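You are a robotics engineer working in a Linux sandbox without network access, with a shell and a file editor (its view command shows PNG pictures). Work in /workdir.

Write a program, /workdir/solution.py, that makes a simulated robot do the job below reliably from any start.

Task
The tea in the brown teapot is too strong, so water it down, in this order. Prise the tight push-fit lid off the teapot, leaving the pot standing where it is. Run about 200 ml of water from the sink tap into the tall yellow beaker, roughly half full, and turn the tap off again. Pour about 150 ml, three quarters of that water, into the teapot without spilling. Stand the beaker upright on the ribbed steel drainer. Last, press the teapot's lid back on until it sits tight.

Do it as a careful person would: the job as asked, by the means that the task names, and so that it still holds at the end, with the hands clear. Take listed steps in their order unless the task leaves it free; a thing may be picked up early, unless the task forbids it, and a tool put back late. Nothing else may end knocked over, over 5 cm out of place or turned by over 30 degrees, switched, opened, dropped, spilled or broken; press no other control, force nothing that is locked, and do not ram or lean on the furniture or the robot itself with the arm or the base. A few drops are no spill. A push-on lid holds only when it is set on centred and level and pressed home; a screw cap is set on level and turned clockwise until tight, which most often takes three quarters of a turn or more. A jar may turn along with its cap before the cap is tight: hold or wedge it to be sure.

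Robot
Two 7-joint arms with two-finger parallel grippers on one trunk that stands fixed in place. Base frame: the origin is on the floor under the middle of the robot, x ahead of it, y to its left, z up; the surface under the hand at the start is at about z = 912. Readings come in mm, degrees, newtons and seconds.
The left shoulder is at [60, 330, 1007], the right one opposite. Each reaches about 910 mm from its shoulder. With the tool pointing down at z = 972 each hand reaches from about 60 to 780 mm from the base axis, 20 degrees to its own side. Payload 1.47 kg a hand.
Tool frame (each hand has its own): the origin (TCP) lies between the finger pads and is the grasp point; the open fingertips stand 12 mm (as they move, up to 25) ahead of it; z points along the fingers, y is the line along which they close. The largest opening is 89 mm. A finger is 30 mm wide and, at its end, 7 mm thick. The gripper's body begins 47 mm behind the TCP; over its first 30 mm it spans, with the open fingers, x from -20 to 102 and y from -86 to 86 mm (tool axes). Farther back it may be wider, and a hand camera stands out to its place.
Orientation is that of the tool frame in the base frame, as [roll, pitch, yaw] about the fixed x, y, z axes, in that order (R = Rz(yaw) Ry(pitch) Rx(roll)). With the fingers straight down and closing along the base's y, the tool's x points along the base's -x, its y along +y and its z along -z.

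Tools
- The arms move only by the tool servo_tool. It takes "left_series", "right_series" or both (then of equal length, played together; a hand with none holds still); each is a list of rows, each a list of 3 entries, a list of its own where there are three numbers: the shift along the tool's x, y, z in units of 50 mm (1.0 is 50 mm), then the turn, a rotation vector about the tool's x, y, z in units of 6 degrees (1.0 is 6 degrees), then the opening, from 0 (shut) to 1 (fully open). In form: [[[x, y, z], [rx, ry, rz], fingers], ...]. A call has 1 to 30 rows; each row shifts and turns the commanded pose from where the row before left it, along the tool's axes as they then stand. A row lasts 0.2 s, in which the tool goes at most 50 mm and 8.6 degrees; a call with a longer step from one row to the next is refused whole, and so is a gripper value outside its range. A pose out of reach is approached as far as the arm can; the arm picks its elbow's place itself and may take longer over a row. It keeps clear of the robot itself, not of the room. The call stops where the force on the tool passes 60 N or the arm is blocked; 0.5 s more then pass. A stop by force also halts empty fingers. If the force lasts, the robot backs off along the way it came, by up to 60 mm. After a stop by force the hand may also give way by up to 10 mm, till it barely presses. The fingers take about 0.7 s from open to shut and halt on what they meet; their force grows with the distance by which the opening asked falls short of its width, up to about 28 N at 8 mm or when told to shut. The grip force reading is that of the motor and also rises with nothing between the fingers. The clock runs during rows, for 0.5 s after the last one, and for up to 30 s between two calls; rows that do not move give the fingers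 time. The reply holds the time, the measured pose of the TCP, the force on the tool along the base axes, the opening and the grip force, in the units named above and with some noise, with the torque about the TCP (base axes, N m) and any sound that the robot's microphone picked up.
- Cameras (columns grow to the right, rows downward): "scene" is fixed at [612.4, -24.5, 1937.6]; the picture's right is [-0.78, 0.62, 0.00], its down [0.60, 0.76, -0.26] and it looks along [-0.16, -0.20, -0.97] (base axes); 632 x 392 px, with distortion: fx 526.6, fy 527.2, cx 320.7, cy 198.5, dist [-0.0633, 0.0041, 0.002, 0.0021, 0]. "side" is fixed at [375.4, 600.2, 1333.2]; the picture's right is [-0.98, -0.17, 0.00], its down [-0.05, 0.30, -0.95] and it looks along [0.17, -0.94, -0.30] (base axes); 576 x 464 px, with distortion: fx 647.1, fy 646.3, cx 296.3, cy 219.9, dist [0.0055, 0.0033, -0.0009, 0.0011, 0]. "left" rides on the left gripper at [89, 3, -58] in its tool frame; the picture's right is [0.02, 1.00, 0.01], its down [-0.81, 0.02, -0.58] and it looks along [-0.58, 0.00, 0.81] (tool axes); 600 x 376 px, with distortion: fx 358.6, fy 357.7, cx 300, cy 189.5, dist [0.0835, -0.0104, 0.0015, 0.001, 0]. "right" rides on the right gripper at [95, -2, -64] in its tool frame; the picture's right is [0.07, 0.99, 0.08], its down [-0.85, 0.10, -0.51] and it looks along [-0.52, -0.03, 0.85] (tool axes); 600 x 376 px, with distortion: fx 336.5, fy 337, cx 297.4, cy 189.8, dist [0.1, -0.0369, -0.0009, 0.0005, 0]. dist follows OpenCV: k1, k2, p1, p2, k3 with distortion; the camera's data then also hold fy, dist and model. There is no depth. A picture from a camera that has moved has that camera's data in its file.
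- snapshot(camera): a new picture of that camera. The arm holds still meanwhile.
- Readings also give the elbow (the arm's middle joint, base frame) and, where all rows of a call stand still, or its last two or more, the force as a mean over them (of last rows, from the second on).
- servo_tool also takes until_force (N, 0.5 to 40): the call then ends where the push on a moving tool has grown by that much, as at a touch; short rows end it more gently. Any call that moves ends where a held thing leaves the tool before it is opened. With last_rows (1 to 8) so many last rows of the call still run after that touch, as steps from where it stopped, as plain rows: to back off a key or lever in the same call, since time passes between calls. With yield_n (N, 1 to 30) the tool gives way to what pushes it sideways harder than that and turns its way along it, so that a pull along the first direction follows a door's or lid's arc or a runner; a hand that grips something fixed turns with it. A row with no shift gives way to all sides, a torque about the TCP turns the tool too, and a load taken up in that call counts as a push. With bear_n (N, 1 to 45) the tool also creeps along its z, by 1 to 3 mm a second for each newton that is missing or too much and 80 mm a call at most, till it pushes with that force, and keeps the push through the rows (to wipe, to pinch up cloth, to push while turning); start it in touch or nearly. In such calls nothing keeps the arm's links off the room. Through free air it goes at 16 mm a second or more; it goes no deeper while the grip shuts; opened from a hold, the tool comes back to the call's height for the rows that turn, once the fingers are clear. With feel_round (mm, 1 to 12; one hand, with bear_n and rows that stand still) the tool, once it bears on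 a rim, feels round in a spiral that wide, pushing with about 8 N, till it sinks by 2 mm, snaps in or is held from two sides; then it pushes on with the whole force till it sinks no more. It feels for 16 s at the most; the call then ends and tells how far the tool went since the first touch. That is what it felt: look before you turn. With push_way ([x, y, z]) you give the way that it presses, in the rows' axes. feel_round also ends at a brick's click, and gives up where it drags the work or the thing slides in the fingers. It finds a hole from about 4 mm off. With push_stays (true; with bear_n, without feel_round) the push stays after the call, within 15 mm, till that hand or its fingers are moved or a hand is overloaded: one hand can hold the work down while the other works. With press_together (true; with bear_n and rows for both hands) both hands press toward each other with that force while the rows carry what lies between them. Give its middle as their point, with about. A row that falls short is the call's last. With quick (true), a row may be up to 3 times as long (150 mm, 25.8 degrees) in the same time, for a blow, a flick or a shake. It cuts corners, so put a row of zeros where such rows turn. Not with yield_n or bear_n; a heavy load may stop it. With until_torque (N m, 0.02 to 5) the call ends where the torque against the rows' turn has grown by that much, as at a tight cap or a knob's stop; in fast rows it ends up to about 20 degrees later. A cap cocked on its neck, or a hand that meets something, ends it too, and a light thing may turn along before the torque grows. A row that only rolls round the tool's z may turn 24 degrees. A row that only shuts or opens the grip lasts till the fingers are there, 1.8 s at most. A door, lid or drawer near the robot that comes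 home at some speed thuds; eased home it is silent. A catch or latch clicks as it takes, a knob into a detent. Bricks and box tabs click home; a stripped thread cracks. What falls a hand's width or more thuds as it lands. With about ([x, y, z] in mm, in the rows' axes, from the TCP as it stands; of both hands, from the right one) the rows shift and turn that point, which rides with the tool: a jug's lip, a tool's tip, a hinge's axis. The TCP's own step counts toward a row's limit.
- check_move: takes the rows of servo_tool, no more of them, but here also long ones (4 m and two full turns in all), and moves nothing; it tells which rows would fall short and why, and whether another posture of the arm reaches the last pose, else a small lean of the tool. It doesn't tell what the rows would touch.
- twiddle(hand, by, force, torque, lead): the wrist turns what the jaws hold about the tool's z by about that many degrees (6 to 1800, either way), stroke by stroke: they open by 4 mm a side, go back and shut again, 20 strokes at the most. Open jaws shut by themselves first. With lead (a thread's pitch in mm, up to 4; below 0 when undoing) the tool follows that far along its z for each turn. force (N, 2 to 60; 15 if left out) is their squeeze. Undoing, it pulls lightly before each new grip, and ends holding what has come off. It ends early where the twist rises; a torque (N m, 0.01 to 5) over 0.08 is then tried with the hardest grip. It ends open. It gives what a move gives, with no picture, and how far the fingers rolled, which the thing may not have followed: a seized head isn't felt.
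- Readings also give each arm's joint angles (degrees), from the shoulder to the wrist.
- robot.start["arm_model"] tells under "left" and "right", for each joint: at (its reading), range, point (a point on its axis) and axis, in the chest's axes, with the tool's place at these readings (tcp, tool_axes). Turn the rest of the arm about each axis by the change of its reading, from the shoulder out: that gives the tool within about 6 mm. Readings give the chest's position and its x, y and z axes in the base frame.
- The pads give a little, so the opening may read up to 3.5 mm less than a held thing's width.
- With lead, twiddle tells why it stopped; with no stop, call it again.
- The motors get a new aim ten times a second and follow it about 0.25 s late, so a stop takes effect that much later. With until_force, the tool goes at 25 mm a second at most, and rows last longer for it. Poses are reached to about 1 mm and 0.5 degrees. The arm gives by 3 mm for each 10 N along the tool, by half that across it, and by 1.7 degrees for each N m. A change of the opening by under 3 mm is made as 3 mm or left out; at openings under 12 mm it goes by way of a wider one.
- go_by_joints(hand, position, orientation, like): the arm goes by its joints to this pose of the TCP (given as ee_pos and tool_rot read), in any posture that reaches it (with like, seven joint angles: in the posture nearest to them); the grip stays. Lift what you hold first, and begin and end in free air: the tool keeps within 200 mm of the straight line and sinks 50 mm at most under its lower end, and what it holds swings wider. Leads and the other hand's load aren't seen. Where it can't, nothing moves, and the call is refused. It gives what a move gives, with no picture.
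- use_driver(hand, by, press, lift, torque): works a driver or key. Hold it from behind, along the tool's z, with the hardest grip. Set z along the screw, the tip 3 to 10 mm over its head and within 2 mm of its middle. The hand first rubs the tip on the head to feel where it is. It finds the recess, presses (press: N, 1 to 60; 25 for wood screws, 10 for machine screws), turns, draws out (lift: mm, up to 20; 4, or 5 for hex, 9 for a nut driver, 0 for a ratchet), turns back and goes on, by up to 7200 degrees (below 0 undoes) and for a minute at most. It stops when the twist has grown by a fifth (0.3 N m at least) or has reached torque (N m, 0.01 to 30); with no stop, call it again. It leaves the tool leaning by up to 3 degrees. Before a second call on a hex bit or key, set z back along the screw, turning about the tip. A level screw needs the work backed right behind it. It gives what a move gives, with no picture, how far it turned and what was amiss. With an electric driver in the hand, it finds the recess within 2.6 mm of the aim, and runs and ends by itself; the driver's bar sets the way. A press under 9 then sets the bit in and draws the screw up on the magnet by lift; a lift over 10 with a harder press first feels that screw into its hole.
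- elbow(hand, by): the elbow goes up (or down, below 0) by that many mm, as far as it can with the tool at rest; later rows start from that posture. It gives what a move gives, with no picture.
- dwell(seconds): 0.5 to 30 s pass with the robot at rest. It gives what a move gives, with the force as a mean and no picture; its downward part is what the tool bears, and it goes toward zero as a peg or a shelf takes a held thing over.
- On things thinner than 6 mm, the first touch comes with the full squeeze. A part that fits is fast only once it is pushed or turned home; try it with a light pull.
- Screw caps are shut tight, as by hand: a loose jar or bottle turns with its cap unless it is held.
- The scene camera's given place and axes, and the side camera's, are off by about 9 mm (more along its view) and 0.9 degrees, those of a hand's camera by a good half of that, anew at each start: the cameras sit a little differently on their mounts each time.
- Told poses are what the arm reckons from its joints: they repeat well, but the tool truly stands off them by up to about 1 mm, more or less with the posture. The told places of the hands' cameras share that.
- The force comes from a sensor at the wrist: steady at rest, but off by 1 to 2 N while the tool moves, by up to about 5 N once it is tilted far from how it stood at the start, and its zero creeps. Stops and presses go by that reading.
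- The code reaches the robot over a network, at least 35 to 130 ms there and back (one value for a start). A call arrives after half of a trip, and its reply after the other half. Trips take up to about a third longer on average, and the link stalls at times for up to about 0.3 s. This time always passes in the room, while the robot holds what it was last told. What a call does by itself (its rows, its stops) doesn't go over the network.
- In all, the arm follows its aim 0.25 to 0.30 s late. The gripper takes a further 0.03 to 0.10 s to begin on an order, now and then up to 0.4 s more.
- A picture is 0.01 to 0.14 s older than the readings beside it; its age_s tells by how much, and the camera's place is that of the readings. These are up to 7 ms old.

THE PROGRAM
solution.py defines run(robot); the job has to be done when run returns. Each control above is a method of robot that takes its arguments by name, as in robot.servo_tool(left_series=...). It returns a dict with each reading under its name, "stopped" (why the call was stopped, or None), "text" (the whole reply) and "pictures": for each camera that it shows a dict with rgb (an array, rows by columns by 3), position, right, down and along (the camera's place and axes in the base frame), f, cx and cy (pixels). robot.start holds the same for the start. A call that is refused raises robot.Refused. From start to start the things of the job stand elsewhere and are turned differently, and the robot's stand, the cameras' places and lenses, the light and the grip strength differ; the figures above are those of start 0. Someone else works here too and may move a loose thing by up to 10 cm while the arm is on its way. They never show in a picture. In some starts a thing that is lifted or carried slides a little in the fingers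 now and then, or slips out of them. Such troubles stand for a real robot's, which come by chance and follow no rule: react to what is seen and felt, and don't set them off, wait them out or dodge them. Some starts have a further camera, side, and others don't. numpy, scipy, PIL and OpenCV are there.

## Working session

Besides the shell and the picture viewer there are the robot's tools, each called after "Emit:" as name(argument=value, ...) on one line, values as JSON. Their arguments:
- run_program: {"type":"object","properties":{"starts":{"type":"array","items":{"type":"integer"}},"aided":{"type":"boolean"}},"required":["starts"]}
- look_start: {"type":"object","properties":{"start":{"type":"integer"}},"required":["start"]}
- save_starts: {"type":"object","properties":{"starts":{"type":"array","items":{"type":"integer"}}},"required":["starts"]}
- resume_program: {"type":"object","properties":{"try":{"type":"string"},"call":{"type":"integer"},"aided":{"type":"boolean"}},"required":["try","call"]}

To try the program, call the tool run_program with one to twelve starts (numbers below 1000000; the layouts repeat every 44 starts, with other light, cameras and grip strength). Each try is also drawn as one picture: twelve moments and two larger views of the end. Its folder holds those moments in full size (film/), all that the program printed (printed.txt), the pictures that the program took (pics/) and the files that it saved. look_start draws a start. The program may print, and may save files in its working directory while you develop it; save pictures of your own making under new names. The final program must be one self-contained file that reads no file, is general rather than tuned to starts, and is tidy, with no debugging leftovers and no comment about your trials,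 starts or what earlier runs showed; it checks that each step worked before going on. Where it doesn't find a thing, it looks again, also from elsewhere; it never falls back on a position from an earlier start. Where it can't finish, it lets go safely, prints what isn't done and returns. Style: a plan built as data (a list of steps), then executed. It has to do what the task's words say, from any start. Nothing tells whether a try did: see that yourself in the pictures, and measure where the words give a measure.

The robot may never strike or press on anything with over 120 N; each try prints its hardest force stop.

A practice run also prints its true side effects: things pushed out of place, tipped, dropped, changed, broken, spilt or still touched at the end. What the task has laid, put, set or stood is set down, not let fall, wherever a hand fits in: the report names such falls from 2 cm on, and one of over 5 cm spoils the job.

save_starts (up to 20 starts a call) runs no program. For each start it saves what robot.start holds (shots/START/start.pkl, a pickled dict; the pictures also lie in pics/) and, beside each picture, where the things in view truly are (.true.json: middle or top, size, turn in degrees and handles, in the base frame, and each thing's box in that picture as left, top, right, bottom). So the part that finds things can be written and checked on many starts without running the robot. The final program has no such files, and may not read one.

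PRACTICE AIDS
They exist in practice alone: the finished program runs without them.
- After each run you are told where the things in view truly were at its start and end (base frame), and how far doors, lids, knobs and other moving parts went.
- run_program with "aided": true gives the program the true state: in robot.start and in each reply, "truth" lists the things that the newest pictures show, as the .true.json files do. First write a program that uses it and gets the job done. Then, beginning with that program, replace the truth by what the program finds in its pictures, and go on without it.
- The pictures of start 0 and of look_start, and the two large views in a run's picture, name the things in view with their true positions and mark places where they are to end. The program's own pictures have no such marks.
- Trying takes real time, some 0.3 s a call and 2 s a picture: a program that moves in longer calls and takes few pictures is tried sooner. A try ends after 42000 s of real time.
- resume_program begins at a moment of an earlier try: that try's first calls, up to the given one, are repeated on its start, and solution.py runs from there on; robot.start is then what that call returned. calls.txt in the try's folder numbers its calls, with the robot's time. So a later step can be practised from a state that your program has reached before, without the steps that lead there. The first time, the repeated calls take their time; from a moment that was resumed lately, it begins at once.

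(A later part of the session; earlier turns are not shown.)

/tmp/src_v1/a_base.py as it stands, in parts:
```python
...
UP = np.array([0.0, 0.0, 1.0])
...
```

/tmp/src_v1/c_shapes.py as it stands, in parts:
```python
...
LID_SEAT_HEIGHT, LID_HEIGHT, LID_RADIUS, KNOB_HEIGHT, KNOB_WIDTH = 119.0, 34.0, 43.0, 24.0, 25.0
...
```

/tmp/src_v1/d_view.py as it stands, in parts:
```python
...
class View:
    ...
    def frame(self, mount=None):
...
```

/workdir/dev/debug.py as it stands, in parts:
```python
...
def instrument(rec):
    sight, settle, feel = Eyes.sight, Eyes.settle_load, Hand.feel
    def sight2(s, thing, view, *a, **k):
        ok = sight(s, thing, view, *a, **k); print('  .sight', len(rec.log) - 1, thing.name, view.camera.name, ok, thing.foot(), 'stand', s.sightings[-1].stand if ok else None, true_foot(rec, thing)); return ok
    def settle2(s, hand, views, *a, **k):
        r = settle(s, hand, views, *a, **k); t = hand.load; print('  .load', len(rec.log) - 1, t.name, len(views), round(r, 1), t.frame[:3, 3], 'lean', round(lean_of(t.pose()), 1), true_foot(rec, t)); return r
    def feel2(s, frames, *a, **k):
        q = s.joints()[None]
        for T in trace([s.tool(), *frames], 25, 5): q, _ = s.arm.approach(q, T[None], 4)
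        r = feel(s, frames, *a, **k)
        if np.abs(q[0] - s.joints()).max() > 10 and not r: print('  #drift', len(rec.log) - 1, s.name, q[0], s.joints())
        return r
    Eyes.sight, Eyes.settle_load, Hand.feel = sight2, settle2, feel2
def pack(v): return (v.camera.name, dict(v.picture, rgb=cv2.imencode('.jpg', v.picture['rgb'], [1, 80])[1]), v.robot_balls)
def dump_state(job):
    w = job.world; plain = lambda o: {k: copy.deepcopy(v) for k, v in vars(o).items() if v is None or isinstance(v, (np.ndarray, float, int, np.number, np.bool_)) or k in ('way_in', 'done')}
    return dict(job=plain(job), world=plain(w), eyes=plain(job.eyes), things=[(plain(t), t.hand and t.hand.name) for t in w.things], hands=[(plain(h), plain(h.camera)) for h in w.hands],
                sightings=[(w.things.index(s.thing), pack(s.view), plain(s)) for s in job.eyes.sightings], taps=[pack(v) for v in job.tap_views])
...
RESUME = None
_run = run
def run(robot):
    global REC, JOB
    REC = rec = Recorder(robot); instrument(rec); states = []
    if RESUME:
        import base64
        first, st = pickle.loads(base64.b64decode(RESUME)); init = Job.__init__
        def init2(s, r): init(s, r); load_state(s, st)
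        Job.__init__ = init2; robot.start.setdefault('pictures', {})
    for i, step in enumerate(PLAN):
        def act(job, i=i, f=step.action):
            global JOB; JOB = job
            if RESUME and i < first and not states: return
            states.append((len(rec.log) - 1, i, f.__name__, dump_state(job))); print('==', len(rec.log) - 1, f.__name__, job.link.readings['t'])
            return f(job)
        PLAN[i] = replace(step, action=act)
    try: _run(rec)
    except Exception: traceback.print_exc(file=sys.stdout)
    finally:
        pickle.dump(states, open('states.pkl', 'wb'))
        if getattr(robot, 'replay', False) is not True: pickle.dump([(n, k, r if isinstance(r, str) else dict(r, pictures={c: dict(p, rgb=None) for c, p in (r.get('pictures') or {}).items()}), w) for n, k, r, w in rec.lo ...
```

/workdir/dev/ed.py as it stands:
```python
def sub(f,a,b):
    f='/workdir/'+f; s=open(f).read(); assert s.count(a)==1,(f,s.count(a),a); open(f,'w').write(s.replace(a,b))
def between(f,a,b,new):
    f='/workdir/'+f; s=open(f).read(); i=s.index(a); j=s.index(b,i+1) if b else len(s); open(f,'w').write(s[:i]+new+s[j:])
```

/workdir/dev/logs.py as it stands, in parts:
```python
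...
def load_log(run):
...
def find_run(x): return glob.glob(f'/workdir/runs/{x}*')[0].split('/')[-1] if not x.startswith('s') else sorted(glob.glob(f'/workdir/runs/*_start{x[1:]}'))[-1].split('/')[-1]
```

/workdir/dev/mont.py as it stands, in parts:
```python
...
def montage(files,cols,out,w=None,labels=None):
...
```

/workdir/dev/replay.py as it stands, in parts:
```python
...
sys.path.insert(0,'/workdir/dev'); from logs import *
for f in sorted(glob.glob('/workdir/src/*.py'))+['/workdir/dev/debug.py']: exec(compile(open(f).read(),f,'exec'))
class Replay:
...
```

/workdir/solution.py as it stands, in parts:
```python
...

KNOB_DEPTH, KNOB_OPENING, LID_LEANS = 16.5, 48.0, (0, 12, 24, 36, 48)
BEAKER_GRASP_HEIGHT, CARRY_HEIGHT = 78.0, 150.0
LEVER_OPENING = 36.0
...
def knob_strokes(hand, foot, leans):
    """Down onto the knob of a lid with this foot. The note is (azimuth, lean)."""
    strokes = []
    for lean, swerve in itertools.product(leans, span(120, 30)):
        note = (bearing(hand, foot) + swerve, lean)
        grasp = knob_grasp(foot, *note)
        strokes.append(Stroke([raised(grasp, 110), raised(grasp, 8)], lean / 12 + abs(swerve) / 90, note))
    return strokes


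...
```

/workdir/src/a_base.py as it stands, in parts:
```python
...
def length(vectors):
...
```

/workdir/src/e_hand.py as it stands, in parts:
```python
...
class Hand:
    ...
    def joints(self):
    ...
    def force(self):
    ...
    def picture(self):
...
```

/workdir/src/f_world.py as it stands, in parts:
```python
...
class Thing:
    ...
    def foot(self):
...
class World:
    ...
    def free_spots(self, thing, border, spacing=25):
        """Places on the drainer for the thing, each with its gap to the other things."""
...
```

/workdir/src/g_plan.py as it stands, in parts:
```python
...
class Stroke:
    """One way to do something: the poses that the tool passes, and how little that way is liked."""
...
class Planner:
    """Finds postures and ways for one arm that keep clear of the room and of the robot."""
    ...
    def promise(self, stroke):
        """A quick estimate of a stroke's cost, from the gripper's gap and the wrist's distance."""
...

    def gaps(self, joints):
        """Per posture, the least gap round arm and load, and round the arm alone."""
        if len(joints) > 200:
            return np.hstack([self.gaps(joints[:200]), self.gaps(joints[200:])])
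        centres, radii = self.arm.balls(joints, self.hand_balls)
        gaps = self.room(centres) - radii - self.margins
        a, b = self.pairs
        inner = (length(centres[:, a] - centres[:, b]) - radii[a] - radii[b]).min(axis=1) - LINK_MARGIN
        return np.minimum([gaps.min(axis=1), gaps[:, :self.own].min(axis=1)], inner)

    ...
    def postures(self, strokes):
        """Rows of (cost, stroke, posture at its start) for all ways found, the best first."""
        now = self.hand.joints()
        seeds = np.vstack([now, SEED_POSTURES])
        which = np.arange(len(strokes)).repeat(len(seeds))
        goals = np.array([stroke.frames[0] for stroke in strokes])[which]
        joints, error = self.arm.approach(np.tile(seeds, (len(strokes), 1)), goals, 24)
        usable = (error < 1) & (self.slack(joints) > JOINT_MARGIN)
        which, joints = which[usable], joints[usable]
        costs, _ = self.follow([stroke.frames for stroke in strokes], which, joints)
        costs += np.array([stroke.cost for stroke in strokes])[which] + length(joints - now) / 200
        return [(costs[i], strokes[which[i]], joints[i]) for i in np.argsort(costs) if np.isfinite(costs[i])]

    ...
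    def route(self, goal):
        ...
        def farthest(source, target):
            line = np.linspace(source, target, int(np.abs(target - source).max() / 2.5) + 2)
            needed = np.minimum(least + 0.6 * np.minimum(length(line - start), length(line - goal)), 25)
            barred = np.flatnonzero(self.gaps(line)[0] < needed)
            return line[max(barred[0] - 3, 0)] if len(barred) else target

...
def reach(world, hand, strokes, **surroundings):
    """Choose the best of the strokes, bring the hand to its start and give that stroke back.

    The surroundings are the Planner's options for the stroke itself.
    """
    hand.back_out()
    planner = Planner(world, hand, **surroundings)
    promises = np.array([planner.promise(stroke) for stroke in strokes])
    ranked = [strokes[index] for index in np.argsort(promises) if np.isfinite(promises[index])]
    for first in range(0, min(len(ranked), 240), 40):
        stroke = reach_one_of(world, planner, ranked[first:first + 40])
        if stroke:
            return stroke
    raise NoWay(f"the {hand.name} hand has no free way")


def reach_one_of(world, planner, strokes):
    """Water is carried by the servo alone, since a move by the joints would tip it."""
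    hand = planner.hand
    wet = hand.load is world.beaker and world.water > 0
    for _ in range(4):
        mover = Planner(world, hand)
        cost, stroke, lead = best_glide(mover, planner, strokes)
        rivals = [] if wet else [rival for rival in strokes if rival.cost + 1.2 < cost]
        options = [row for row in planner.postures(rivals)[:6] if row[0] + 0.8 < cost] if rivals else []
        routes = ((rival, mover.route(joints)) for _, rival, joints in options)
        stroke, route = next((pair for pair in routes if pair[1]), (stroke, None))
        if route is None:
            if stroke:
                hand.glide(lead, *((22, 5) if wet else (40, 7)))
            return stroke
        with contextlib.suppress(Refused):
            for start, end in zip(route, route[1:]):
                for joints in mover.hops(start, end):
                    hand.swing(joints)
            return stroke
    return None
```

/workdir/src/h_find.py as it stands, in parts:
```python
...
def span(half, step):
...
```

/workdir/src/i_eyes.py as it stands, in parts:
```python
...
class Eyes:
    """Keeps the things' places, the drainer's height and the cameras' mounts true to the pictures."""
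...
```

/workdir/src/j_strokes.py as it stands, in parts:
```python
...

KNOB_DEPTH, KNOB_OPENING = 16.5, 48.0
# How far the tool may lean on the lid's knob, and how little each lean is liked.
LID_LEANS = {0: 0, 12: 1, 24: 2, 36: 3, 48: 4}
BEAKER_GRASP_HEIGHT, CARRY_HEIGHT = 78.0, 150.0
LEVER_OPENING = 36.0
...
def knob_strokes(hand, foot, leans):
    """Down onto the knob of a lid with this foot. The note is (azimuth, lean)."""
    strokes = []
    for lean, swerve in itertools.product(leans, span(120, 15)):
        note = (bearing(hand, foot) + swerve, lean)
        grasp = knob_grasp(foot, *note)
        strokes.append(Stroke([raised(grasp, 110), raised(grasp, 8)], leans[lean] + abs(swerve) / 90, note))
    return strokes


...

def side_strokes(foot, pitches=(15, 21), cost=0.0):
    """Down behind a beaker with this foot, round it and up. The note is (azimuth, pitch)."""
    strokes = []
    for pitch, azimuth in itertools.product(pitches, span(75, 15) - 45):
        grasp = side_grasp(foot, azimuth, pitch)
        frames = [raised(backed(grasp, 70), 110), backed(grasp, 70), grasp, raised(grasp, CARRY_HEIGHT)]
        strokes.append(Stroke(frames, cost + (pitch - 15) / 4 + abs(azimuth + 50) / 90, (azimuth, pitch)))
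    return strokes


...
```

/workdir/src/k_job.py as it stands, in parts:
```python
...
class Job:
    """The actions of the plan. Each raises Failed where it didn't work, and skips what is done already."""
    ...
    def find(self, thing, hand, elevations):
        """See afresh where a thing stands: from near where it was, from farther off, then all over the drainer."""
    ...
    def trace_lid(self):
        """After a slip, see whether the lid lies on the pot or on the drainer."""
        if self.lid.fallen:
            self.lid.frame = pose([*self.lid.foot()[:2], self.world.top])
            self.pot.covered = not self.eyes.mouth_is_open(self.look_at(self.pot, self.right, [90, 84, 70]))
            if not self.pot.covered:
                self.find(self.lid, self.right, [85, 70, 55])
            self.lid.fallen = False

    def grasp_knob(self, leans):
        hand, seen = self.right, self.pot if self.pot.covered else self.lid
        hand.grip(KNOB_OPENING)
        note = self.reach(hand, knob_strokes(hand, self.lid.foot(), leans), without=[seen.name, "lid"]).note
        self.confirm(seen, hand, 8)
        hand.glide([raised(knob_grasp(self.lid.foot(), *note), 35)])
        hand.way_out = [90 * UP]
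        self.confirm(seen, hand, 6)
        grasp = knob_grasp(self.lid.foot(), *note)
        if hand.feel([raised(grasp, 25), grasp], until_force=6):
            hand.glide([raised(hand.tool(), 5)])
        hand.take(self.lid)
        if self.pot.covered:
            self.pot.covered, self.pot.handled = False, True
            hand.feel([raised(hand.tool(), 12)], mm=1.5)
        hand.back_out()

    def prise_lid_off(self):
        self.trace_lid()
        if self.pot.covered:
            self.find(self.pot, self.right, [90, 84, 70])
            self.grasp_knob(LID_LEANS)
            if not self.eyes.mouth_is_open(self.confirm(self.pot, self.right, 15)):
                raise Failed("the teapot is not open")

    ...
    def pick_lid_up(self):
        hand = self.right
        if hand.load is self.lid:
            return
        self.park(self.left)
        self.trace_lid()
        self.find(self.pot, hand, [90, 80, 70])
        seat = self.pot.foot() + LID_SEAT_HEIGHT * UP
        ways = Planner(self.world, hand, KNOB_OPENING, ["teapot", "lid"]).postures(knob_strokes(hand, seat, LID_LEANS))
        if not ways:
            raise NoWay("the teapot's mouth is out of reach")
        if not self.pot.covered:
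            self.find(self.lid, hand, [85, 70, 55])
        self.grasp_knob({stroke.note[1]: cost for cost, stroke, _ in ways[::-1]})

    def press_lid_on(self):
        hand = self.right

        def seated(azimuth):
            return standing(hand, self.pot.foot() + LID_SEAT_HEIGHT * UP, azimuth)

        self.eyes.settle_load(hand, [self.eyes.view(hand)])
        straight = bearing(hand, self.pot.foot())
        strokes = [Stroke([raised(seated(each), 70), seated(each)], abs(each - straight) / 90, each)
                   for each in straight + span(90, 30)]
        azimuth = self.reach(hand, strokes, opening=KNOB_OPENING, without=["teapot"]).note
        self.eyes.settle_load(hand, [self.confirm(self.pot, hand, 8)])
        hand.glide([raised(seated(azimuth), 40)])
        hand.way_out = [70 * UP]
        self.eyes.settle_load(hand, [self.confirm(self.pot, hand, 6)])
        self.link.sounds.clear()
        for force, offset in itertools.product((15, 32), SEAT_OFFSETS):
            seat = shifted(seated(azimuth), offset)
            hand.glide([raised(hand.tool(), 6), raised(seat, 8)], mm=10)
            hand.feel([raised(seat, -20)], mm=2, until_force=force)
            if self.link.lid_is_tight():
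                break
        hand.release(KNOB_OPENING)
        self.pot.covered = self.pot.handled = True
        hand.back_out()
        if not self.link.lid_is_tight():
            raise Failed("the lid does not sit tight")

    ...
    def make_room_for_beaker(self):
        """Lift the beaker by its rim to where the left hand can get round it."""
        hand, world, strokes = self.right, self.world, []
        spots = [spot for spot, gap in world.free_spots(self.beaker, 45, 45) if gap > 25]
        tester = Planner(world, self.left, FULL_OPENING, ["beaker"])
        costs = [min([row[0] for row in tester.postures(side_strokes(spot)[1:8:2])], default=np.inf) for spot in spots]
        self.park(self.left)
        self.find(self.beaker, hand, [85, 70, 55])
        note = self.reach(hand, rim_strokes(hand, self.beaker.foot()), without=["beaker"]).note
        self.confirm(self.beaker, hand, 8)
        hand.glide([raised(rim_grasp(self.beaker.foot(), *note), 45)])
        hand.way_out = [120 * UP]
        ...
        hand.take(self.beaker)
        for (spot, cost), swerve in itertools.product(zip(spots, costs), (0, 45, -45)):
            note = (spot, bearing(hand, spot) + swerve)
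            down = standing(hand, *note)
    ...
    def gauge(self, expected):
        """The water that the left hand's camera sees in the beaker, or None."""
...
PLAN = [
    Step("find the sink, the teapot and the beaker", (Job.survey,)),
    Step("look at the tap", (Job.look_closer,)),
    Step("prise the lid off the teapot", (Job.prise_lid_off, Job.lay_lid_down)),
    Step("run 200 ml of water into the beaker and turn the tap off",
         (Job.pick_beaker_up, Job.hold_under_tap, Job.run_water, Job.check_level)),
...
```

```bash
cd /workdir; PYTHONPATH=dev python - <<'E'
from ed import *
sub('src/g_plan.py',"length(line - goal)), 25)","length(line - goal)), 20)")
f='src/k_job.py'
sub(f,'''            self.grasp_knob(LID_LEANS)
''','''            self.grasp_knob(self.leans_at([spot for spot, _ in self.world.free_spots(self.lid, LID_RADIUS + 8)], ["lid"]))
''')
sub(f,'''    def grasp_knob(self, leans):''','''    def leans_at(self, feet, without):
        """The leans of the grasp with which the lid can be set on one of these feet, and what each costs."""
        planner, costs = Planner(self.world, self.right, KNOB_OPENING, without), {}
        for lean in LID_LEANS:
            strokes = planner.ranked([stroke for foot in feet for stroke in knob_strokes(self.right, foot, {lean: lean / 12})])
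            costs[lean] = min([row[0] for row in planner.postures(strokes[:10])], default=40)
        return costs

    def grasp_knob(self, leans):''')
between(f,"        seat = self.pot.foot() + LID_SEAT_HEIGHT * UP\n        ways","    def press_lid_on",'''        if not self.pot.covered:
            self.find(self.lid, hand, [85, 70, 55])
        self.grasp_knob(self.leans_at([self.pot.foot() + LID_SEAT_HEIGHT * UP], ["teapot", "lid"]))

''')
sub(f,"costs = [min([row[0] for row in tester.postures(side_strokes(spot)[1:8:2])], default=np.inf) for spot in spots]","costs = [min([row[0] for row in tester.postures(tester.ranked(side_strokes(spot))[:4])], default=np.inf)\n                 for spot in spots]")
sub(f,"spots = [spot for spot, gap in world.free_spots(self.beaker, 45, 45) if gap > 25]","spots = [spot for spot, _ in world.free_spots(self.beaker, 40, 35)]")
sub(f,"zip(spots, costs), (0, 45, -45))","zip(spots, costs), span(90, 30))")
f='src/j_strokes.py'
sub(f,"KNOB_DEPTH, KNOB_OPENING = 16.5, 48.0\n# How far the tool may lean on the lid's knob, and how little each lean is liked.\nLID_LEANS = {0: 0, 12: 1, 24: 2, 36: 3, 48: 4}\n","KNOB_DEPTH, KNOB_OPENING, LID_LEANS = 16.5, 48.0, (0, 12, 24, 36, 48)\n")
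sub(f,"itertools.product(leans, span(120, 15))","itertools.product(leans, span(120, 30))")
sub(f,'"""Down onto the knob of a lid with this foot. The note is (azimuth, lean)."""','"""Down onto the knob of a lid with this foot, for leans with their costs. The note is (azimuth, lean)."""')
sub(f,"def side_strokes(foot, pitches=(15, 21), cost=0.0):","def side_strokes(foot):")
sub(f,"itertools.product(pitches, span(75, 15) - 45)","itertools.product((15, 21), span(75, 15) - 45)")
sub(f,"Stroke(frames, cost + (pitch - 15)","Stroke(frames, (pitch - 15)")
f='src/g_plan.py'
sub(f,'''    promises = np.array([planner.promise(stroke) for stroke in strokes])
    ranked = [strokes[index] for index in np.argsort(promises) if np.isfinite(promises[index])]
''','''    ranked = planner.ranked(strokes)
''')
sub(f,'''    def gaps(self, joints):''','''    def ranked(self, strokes):
        promises = [self.promise(stroke) for stroke in strokes]
        return [strokes[index] for index in np.argsort(promises) if np.isfinite(promises[index])]

    def gaps(self, joints):''')
sub(f,'''        now = self.hand.joints()
        seeds''','''        if not strokes:
            return []
        now = self.hand.joints()
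        seeds''')
sub(f,"if row[0] + 0.8 < cost] if rivals else []","if row[0] + 0.8 < cost]")
f='dev/debug.py'
between(f,"    for i, step in enumerate(PLAN):","    try: _run(rec)",'''    def wrap(i, f):
        def act(job):
            global JOB; JOB = job
            if RESUME and (i, f.__name__) != first and not states: return
            states.append((len(rec.log) - 1, (i, f.__name__), f.__name__, dump_state(job))); print('==', len(rec.log) - 1, f.__name__, job.link.readings['t'], 'water %.0f' % job.world.water)
            return getattr(Job, f.__name__)(job)
        return act
    for i, step in enumerate(PLAN): PLAN[i] = replace(step, actions=[wrap(i, f) for f in step.actions])
    out = sys.stdout
    if getattr(robot, 'replay', False) is not True: sys.stdout = open('trace.txt', 'w', buffering=1)
''')
sub(f,"k in ('way_in', 'done')","k in ('way_out',)")
sub(f,"    Eyes.sight, Eyes.settle_load","""    gauge, reach1 = Job.gauge, Job.reach
    def gauge2(s, e):
        r = gauge(s, e); print('  .gauge', len(rec.log) - 1, s.link.readings['t'], 'exp %.0f' % e, r and round(r, 1), s.right.force()); return r
    def reach2(s, hand, strokes, **k):
        r = reach1(s, hand, strokes, **k); n = r.note
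        if n is not None: print('  .reach', len(rec.log) - 1, hand.name, np.hstack((n.azimuth, n.way - n.azimuth, n.height) if isinstance(n, Pour) else n if isinstance(n, tuple) else [n]).round())
        return r
    Job.gauge, Job.reach = gauge2, reach2
    Eyes.sight, Eyes.settle_load""")
sub(f,"len(views), round(r, 1), t.frame[:3, 3], 'lean'","len(views), r, t.frame[:3, 3], round(np.degrees(np.arctan2(t.frame[0, 2], t.frame[2, 2])), 1), 'lean'")
sub(f,"def pack(v): return (v.camera.name, dict(v.picture, rgb=cv2.imencode('.jpg', v.picture['rgb'], [1, 80])[1]), v.robot_balls)","""PACKS = {}
def pack(v):
    if id(v.picture) not in PACKS: PACKS[id(v.picture)] = v, (v.camera.name, dict(v.picture, rgb=cv2.imencode('.jpg', v.picture['rgb'], [1, 80])[1]), v.robot_balls)
    return PACKS[id(v.picture)][1]""")
E
python dev/mock.py "[2,86,117,128,174,80,39,41,20,36]" | cut -c1-200; python dev/build.py debug
```

```text
2 ok t159 c80 p36 sw0 wet0 cpu5 approach_be[-90,15]0.5 face_lever[20,38]1.9 pour[-75,-65,44]3.4
86 ok t173 c85 p36 sw8 wet0 cpu5 approach_be[-30,15]0.4 face_lever[0,38]2.1 pour[-60,-65,44]3.4
117 FAIL lay_lid_down ['reach', 'spy']: the right hand has no free way t37 c16 p10 sw2 wet0 cpu2
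128 ok t165 c82 p36 sw6 wet0 cpu5 approach_be[-90,15]0.5 face_lever[10,38]1.0 pour[-45,-65,44]3.3 grasp_knob[26,12]3.7
174 ok t173 c84 p36 sw8 wet0 cpu5 approach_be[-45,15]3.2 face_lever[0,38]2.1 pour[-60,-65,44]3.4
80 ok t198 c96 p42 sw3 wet0 cpu8 make_room_f[-18,30]0.3 make_room_f[19]0.3 approach_be[-60,15]0.9 face_lever[10,38]1.5 pour[-30,-65,44]3.3
39 ok t166 c81 p36 sw2 wet0 cpu5 approach_be[-105,15]0.5 face_lever[50,38]2.2 pour[-30,65,44]3.4 grasp_knob[-16,12]2.7
41 ok t164 c81 p36 sw3 wet0 cpu5 approach_be[-75,15]0.6 face_lever[40,38]1.9 pour[-60,-65,44]3.3
20 ok t168 c81 p36 sw2 wet0 cpu5 approach_be[-90,15]0.5 face_lever[10,38]3.0 pour[-30,65,44]3.4
36 ok t176 c86 p36 sw8 wet0 cpu5 approach_be[-45,15]4.1 face_lever[10,38]1.6 pour[-45,-65,44]3.3
```

Emit:
run_program(starts=[1,3,5,17,36,39], aided=true)

```text
start 1: the program ran to its end; ended at 228 s after 140 calls; force stops 0; side effects: none; picture: runs/023_start1/film.png
truly, at the start (base frame, mm): teapot middle [617.0, -188.0, 964.0], turned -6.0 degrees; yellow beaker middle [606.0, -53.0, 966.0], turned 63.0 degrees; teapot lid middle [619.0, -189.0, 1039.0], turned -6.0 degrees; dinner plate middle [596.0, -386.0, 1044.0], turned -96.0 degrees; dinner plate middle [592.0, -425.0, 1034.0], turned -96.0 degrees; steel side plate middle [588.0, -465.0, 1023.0], turned -96.0 degrees; dinner plate middle [583.0, -511.0, 1043.0], turned -96.0 degrees
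truly, at the end (base frame, mm): teapot middle [619.0, -187.0, 964.0], turned -6.0 degrees; yellow beaker middle [728.0, -64.0, 966.0], turned 103.0 degrees; dinner plate middle [596.0, -386.0, 1044.0], turned -96.0 degrees; dinner plate middle [592.0, -425.0, 1034.0], turned -96.0 degrees; steel side plate middle [588.0, -465.0, 1023.0], turned -96.0 degrees; dinner plate middle [583.0, -511.0, 1043.0], turned -96.0 degrees; teapot lid middle [621.0, -187.0, 1039.0], turned -6.0 degrees; steel side plate middle [580.0, -544.0, 1007.0], turned -96.0 degrees
truly, parts that move: sink tap spout turns from 0 (shut) to 60 (open) degrees: -52 at the start, -52 to -52 on the way, -52 at the end; sink tap lever turns from 0 (shut) to 40 (open) degrees: 0 at the start, 0 to 5.9 on the way, -0 at the end

start 3: the program ran to its end; ended at 82 s after 59 calls; force stops 0; side effects: none; picture: runs/023_start3/film.png
truly, at the start (base frame, mm): teapot middle [527.0, -192.0, 960.0], turned 7.0 degrees; yellow beaker middle [547.0, -27.0, 962.0], turned -162.0 degrees; sink drainer top [619.0, -139.0, 899.0], turned -83.0 degrees; teapot lid middle [529.0, -191.0, 1035.0], turned 7.0 degrees; sink tap spout middle [747.0, 122.0, 1152.0], turned to -52.0 degrees (shut 0.0, open 60.0)
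truly, at the end (base frame, mm): teapot middle [527.0, -192.0, 960.0], turned 7.0 degrees; yellow beaker middle [547.0, -27.0, 962.0], turned -162.0 degrees; sink drainer top [619.0, -139.0, 899.0], turned -83.0 degrees; teapot lid middle [529.0, -191.0, 1035.0], turned 7.0 degrees; dinner plate middle [646.0, -329.0, 1040.0], turned -84.0 degrees; dinner plate middle [650.0, -368.0, 1030.0], turned -83.0 degrees; steel side plate middle [655.0, -408.0, 1019.0], turned -83.0 degrees; dinner plate middle [660.0, -454.0, 1039.0], turned -84.0 degrees; hand wash bottle cap middle [773.0, 397.0, 1147.0], turned -77.0 degrees
truly, parts that move: sink tap spout turns from 0 (shut) to 60 (open) degrees: -52 at the start, -52 to -52 on the way, -52 at the end; sink tap lever turns from 0 (shut) to 40 (open) degrees: 0 at the start, 0 to 0 on the way, 0 at the end

start 5: the program ran to its end; ended at 241 s after 142 calls; force stops 0; side effects: none; picture: runs/023_start5/film.png
truly, at the start (base frame, mm): teapot middle [553.0, -66.0, 968.0], turned 87.0 degrees; yellow beaker middle [743.0, 22.0, 969.0], turned 138.0 degrees; sink drainer top [687.0, -154.0, 907.0], turned -83.0 degrees; teapot lid middle [553.0, -63.0, 1043.0], turned 87.0 degrees
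truly, at the end (base frame, mm): teapot middle [553.0, -66.0, 968.0], turned 87.0 degrees; yellow beaker middle [722.0, -7.0, 969.0], turned 124.0 degrees; sink drainer top [687.0, -154.0, 907.0], turned -83.0 degrees; dinner plate middle [714.0, -343.0, 1048.0], turned -83.0 degrees; teapot lid middle [553.0, -64.0, 1043.0], turned 117.0 degrees; dinner plate middle [719.0, -382.0, 1037.0], turned -83.0 degrees
truly, parts that move: sink tap spout turns from 0 (shut) to 60 (open) degrees: -52 at the start, -52 to -52 on the way, -52 at the end; sink tap lever turns from 0 (shut) to 40 (open) degrees: 0 at the start, 0 to 5.2 on the way, -0 at the end

start 17: the program ran to its end; ended at 281 s after 161 calls; force stops 0; side effects: none; picture: runs/023_start17/film.png
truly, at the start (base frame, mm): teapot middle [675.0, -220.0, 962.0], turned 75.0 degrees; yellow beaker middle [468.0, -91.0, 963.0], turned -41.0 degrees; sink drainer top [606.0, -279.0, 901.0], turned -96.0 degrees; sink tap spout middle [788.0, -51.0, 1154.0], turned to -52.0 degrees (shut 0.0, open 60.0); teapot lid middle [675.0, -218.0, 1037.0], turned 75.0 degrees; washing up liquid bottle cap middle [864.0, 116.0, 1144.0], turned -55.0 degrees
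truly, at the end (base frame, mm): teapot middle [681.0, -217.0, 962.0], turned 75.0 degrees; yellow beaker middle [476.0, -121.0, 963.0], turned -29.0 degrees; sink drainer top [606.0, -279.0, 901.0], turned -96.0 degrees; dinner plate middle [591.0, -469.0, 1042.0], turned -96.0 degrees; dinner plate middle [587.0, -509.0, 1032.0], turned -96.0 degrees; steel side plate middle [583.0, -548.0, 1021.0], turned -96.0 degrees; dinner plate middle [578.0, -594.0, 1041.0], turned -96.0 degrees; teapot lid middle [682.0, -215.0, 1037.0], turned 75.0 degrees
truly, parts that move: sink tap spout turns from 0 (shut) to 60 (open) degrees: -52 at the start, -52 to -52 on the way, -52 at the end; sink tap lever turns from 0 (shut) to 40 (open) degrees: 0 at the start, 0 to 5.5 on the way, -0 at the end

start 36: the program ran to its end; ended at 74 s after 53 calls; force stops 0; side effects: none; picture: runs/023_start36/film.png
truly, at the start (base frame, mm): teapot middle [510.0, -299.0, 976.0], turned 174.0 degrees; yellow beaker middle [720.0, -270.0, 978.0], turned 170.0 degrees; sink drainer top [581.0, -266.0, 915.0], turned -96.0 degrees; teapot lid middle [507.0, -299.0, 1051.0], turned 174.0 degrees; dinner plate middle [567.0, -456.0, 1056.0], turned -96.0 degrees; dinner plate middle [563.0, -496.0, 1046.0], turned -96.0 degrees; steel side plate middle [559.0, -535.0, 1035.0], turned -96.0 degrees
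truly, at the end (base frame, mm): teapot middle [510.0, -299.0, 976.0], turned 174.0 degrees; yellow beaker middle [720.0, -270.0, 978.0], turned 170.0 degrees; sink drainer top [581.0, -266.0, 915.0], turned -96.0 degrees; teapot lid middle [507.0, -299.0, 1051.0], turned 174.0 degrees; dinner plate middle [567.0, -456.0, 1056.0], turned -96.0 degrees; dinner plate middle [563.0, -496.0, 1046.0], turned -96.0 degrees; steel side plate middle [559.0, -535.0, 1035.0], turned -96.0 degrees; dinner plate middle [554.0, -582.0, 1055.0], turned -96.0 degrees
truly, parts that move: sink tap spout turns from 0 (shut) to 60 (open) degrees: -52 at the start, -52 to -52 on the way, -52 at the end; sink tap lever turns from 0 (shut) to 40 (open) degrees: 0 at the start, 0 to 0 on the way, 0 at the end

start 39: the program ran to its end; ended at 66 s after 44 calls; force stops 0; side effects: none; picture: runs/023_start39/film.png
truly, at the start (base frame, mm): teapot middle [612.0, -104.0, 975.0], turned -77.0 degrees; yellow beaker middle [439.0, -42.0, 976.0], turned -141.0 degrees; sink drainer top [531.0, -205.0, 914.0], turned -95.0 degrees; dinner plate middle [520.0, -396.0, 1055.0], turned -95.0 degrees; teapot lid middle [613.0, -106.0, 1050.0], turned -77.0 degrees; dinner plate middle [517.0, -435.0, 1044.0], turned -95.0 degrees; steel side plate middle [514.0, -475.0, 1034.0], turned -95.0 degrees; sink tap spout middle [708.0, 27.0, 1167.0], turned to -52.0 degrees (shut 0.0, open 60.0); dinner plate middle [510.0, -521.0, 1054.0], turned -95.0 degrees
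truly, at the end (base frame, mm): teapot middle [612.0, -104.0, 975.0], turned -77.0 degrees; yellow beaker middle [439.0, -42.0, 976.0], turned -141.0 degrees; sink drainer top [531.0, -205.0, 914.0], turned -95.0 degrees; dinner plate middle [520.0, -396.0, 1055.0], turned -95.0 degrees; dinner plate middle [517.0, -435.0, 1044.0], turned -95.0 degrees; steel side plate middle [514.0, -475.0, 1034.0], turned -95.0 degrees; dinner plate middle [510.0, -521.0, 1054.0], turned -95.0 degrees; teapot lid middle [613.0, -106.0, 1050.0], turned -77.0 degrees
truly, parts that move: sink tap spout turns from 0 (shut) to 60 (open) degrees: -52 at the start, -52 to -52 on the way, -52 at the end; sink tap lever turns from 0 (shut) to 40 (open) degrees: 0 at the start, 0 to 0 on the way, 0 at the end
```

```bash
cd /workdir; for s in 1 5 17 3 36 39; do echo "--- $s"; cat runs/023_start$s/printed.txt; grep -v "^  \.\|^==\|touch_down\|set_down" runs/023_start$s/trace.txt | cut -c1-170 | uniq -c -w40; done; grep sight runs/023_start3/trace.txt | cut -c1-130 | head -20
```

```text
--- 1
      1   # 24 ['grasp_knob'] servo_tool right  pop [-0.8, -0.2, -0.7]
      1 prise the lid off the teapot: the teapot is not open
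      1   # 80 ['shut_tap'] servo_tool right stopped in row 1 (right hand): force l None [-2.7, 2.5, 0.6]
      1   # 137 ['press_lid_on'] servo_tool right stopped in row 12 (right hand): force  snap [-0.3, -0.3, 0.4]
      1 Done.
--- 5
      1   # 22 ['grasp_knob'] servo_tool right  pop [-0.3, -0.2, 0.3]
      1 prise the lid off the teapot: the teapot is not open
      1   # 76 ['shut_tap'] servo_tool right stopped in row 1 (right hand): force l None [-6.1, -1.5, 0.8]
      1   #drift 101 left [  -0.2    9.4   21.3  107.8 -104.7  -15.2   40.8] [  9.4   8.7  10.6 109.3 -98.7 -16.5  35.7]
      1   # 139 ['press_lid_on'] servo_tool right stopped in row 13 (right hand): force  snap [-2.5, -2.0, 2.5]
      1 Done.
--- 17
      1 prise the lid off the teapot: the teapot is not where it was
      1   # 32 ['grasp_knob'] servo_tool right  pop [0.0, -0.2, 0.1]
      1 prise the lid off the teapot: the teapot is not open
      1   # 87 ['shut_tap'] servo_tool right stopped in row 2 (right hand): force l None [-4.2, -1.1, 0.5]
      1   # 144 ['press_lid_on'] servo_tool right stopped in row 13 (right hand): force  None [-0.2, -0.3, -0.2]
      1   # 146 ['press_lid_on'] servo_tool right stopped in row 14 (right hand): force  None [-0.2, -0.1, 0.4]
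      1   # 148 ['press_lid_on'] servo_tool right stopped in row 14 (right hand): force  None [-0.2, -0.5, 0.5]
      1   # 150 ['press_lid_on'] servo_tool right stopped in row 15 (right hand): force  None [0.1, -0.1, 0.8]
      1   # 152 ['press_lid_on'] servo_tool right stopped in row 14 (right hand): force  None [-0.4, -0.1, 0.9]
      1   # 154 ['press_lid_on'] servo_tool right stopped in row 14 (right hand): force  None [-0.6, -0.4, 0.5]
      1   # 156 ['press_lid_on'] servo_tool right stopped in row 14 (right hand): force  None [0.3, -0.1, 1.2]
      1   # 158 ['press_lid_on'] servo_tool right stopped in row 14 (right hand): force  snap [-0.4, -0.4, 0.9]
      1 Done.
--- 3
      5 prise the lid off the teapot: the teapot is not where it was
      1 Not done: prise the lid off the teapot; run 200 ml of water into the beaker and turn the tap off; pour three quarters of the water into the teapot; stand the beaker on th
--- 36
      5 prise the lid off the teapot: the teapot is not where it was
      1 Not done: prise the lid off the teapot; run 200 ml of water into the beaker and turn the tap off; pour three quarters of the water into the teapot; stand the beaker on th
--- 39
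      5 prise the lid off the teapot: the teapot is not where it was
      1 Not done: prise the lid off the teapot; run 200 ml of water into the beaker and turn the tap off; pour three quarters of the water into the teapot; stand the beaker on th
  .sight 4 beaker left True [553.7 -34.5 899.1] stand 0 (array([ 6.7, -7.5, -0.4]), 0)
  .sight 4 beaker right True [559.7 -25.7 890.9] stand 0 (array([12.7,  1.3, -8.6]), 0)
  .sight 4 beaker left True [552.9 -29.6 892.6] stand 0 (array([ 5.9, -2.6, -6.9]), 0)
  .sight 4 beaker right True [543.6 -25.1 906. ] stand 0 (array([-3.4,  1.9,  6.5]), 0)
  .sight 4 teapot left True [ 529.4 -189.4  905.7] stand 1 (array([0.2, 2.4, 6.7]), 0)
  .sight 4 teapot right True [ 530.9 -192.1  904.3] stand 1 (array([ 1.6, -0.4,  5.3]), 0)
  .sight 4 teapot left True [ 529.8 -192.2  904.5] stand 1 (array([ 0.6, -0.5,  5.5]), 0)
  .sight 4 teapot right False [ 529.8 -192.2  904.5] stand None (array([ 0.6, -0.5,  5.5]), 0)
  .sight 8 beaker left True [544.2 -25.9 905.4] stand 0 (array([-2.8,  1.1,  5.9]), 0)
  .sight 13 beaker right True [544.5 -26.2 904.5] stand 0 (array([-2.5,  0.8,  5. ]), 0)
  .sight 16 teapot right True [ 531.9 -191.1  901.1] stand 1 (array([2.7, 0.6, 2.1]), 0)
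  .sight 19 teapot right True [ 532.  -191.1  901. ] stand 1 (array([2.7, 0.6, 2. ]), 0)
  .sight 21 teapot right False [ 532.  -191.1  901. ] stand None (array([2.7, 0.6, 2. ]), 0)
  .sight 25 teapot right True [ 532.2 -191.1  900.7] stand 1 (array([2.9, 0.7, 1.7]), 0)
  .sight 28 teapot right True [ 532.2 -191.1  900.4] stand 1 (array([2.9, 0.6, 1.4]), 0)
  .sight 30 teapot right False [ 532.2 -191.1  900.4] stand None (array([2.9, 0.6, 1.4]), 0)
  .sight 34 teapot right True [ 532.3 -191.1  900.4] stand 1 (array([3. , 0.6, 1.4]), 0)
  .sight 37 teapot right True [ 532.3 -191.1  900.4] stand 1 (array([3. , 0.6, 1.4]), 0)
  .sight 39 teapot right False [ 532.3 -191.1  900.4] stand None (array([3. , 0.6, 1.4]), 0)
  .sight 43 teapot right True [ 532.2 -191.1  900.3] stand 1 (array([3. , 0.6, 1.3]), 0)
```

```bash
cd /workdir; for s in 36 39; do grep "sight.*teapot" runs/023_start$s/trace.txt | cut -c1-130 | sed -n 4,8p; done; grep "sight.*teapot\|lid" runs/023_start17/trace.txt | grep -v "#" | cut -c1-130 | sed -n 4,40p; cat > dev/pics.py <<'E'
import sys;sys.path.insert(0,'/workdir/dev')
from mont import *; from logs import *
ims,labs=[],[]
for a in sys.argv[3:]:
    r,ii=a.split(':'); log=load_log(find_run(r))
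    for i in eval(ii if 'range' in ii else '['+ii+']'):
        if i<len(log) and log[i][0]=='snapshot': ims.append(list(log[i][2]['pictures'].values())[0]['rgb'][...,::-1].copy()); labs.append(f'{r}:{i}')
montage(ims,int(sys.argv[1]),'/tmp/a.png',int(sys.argv[2]),labs)
E
python dev/pics.py 3 480 s3:16,19,21 s39:"range(12,21)" s17:"range(14,23)"
```

```text
  .sight 4 teapot right False [ 514.  -299.3  910.4] stand None (array([ 6.3, -0.5, -4.6]), 0)
  .sight 16 teapot right True [ 509.  -300.   914.7] stand 1 (array([ 1.3, -1.2, -0.3]), 0)
  .sight 19 teapot right True [ 509.  -300.   914.6] stand 1 (array([ 1.3, -1.3, -0.4]), 0)
  .sight 21 teapot right False [ 509.  -300.   914.6] stand None (array([ 1.3, -1.3, -0.4]), 0)
  .sight 25 teapot right True [ 509.  -300.2  914.6] stand 1 (array([ 1.3, -1.5, -0.4]), 0)
  .sight 4 teapot right False [ 614.3 -108.1  915.4] stand None (array([ 1.8, -1.9,  1.4]), 0)
  .sight 16 teapot right True [ 612.6 -106.6  915.6] stand 1 (array([ 0.1, -0.3,  1.6]), 0)
  .sight 19 teapot right False [ 612.6 -106.6  915.6] stand None (array([ 0.1, -0.3,  1.6]), 0)
  .sight 22 teapot right True [ 612.5 -106.6  915.6] stand 1 (array([ 0. , -0.4,  1.6]), 0)
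  .sight 25 teapot right False [ 612.5 -106.6  915.6] stand None (array([ 0. , -0.4,  1.6]), 0)
  .sight 4 teapot right False [ 677.1 -218.6  901.2] stand None (array([ 1.5, -0.8,  0.2]), 0)
== 13 prise_lid_off 25.5 water 0
  .sight 16 teapot right True [ 676.2 -216.2  902.9] stand 1 (array([0.6, 1.6, 1.9]), 0)
  .sight 19 teapot right True [ 676.3 -216.2  902.5] stand 1 (array([0.7, 1.5, 1.5]), 0)
  .sight 21 teapot right False [ 676.3 -216.2  902.5] stand None (array([0.7, 1.5, 1.5]), 0)
prise the lid off the teapot: the teapot is not where it was
== 21 prise_lid_off 37.8 water 0
  .sight 25 teapot right True [ 676.3 -216.6  902.4] stand 1 (array([0.7, 1.2, 1.4]), 0)
  .sight 28 teapot right True [ 676.3 -216.6  902.2] stand 1 (array([0.7, 1.2, 1.2]), 0)
  .sight 30 teapot right True [ 676.3 -216.6  902.1] stand 1 (array([0.7, 1.1, 1.1]), 0)
  .sight 35 teapot right True [ 674.  -214.3  902.1] stand 2 (array([-0.6,  1.5,  1.1]), 0)
prise the lid off the teapot: the teapot is not open
== 35 prise_lid_off 58.9 water 0
== 35 lay_lid_down 58.9 water 0
  .load 37 lid 1 True [-11.4  -0.8  43.4] 169.0 lean 1.2 (array([-0.4,  1.1, -2.3]), 0)
  .load 39 lid 1 True [-11.4  -0.5  43.8] 167.1 lean 1.5 (array([ 0.8,  0.3, -1.9]), 1)
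  .sight 43 lid right True [ 498.3 -289.1  902.1] stand 3 (array([2.3, 1.9, 1.1]), 0)
  .sight 97 teapot right True [ 675.3 -214.5  902.2] stand 2 (array([0.7, 1.2, 1.2]), 0)
  .sight 102 teapot right True [ 674.7 -213.5  902.6] stand 2 (array([0.1, 2.3, 1.6]), 0)
  .sight 105 teapot right True [ 674.3 -213.1  902.7] stand 2 (array([-0.3,  2.7,  1.7]), 0)
  .sight 108 teapot right True [ 674.1 -212.9  902.7] stand 2 (array([-0.5,  2.9,  1.7]), 0)
== 124 pick_lid_up 211.5 water 55
  .sight 127 teapot right True [ 674.3 -213.   902.7] stand 2 (array([-0.3,  2.8,  1.7]), 0)
  .sight 129 lid right True [ 496.9 -289.   902.6] stand 3 (array([0.9, 2. , 1.6]), 0)
  .sight 132 lid right True [ 497.  -289.   902.6] stand 3 (array([1. , 2. , 1.6]), 0)
  .sight 134 lid right True [ 496.8 -289.   902.4] stand 3 (array([0.8, 2. , 1.4]), 0)
== 137 press_lid_on 234.1 water 55
  .load 138 lid 1 True [-11.8  -2.1  41.1] 167.7 lean 0.8 (array([-0.2,  1.5,  0.6]), 0)
  .sight 140 teapot right True [ 674.1 -213.2  902.6] stand 2 (array([-0.5,  2.5,  1.6]), 0)
  .load 140 lid 1 False [-11.8  -2.1  41.1] 167.7 lean 0.4 (array([-1.3,  1.4,  0.3]), 1)
  .sight 142 teapot right True [ 674.1 -213.3  902.7] stand 2 (array([-0.4,  2.5,  1.7]), 0)
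  .load 142 lid 1 False [-11.8  -2.1  41.1] 167.7 lean 0.5 (array([-1.1,  1.8,  1.1]), 1)
```

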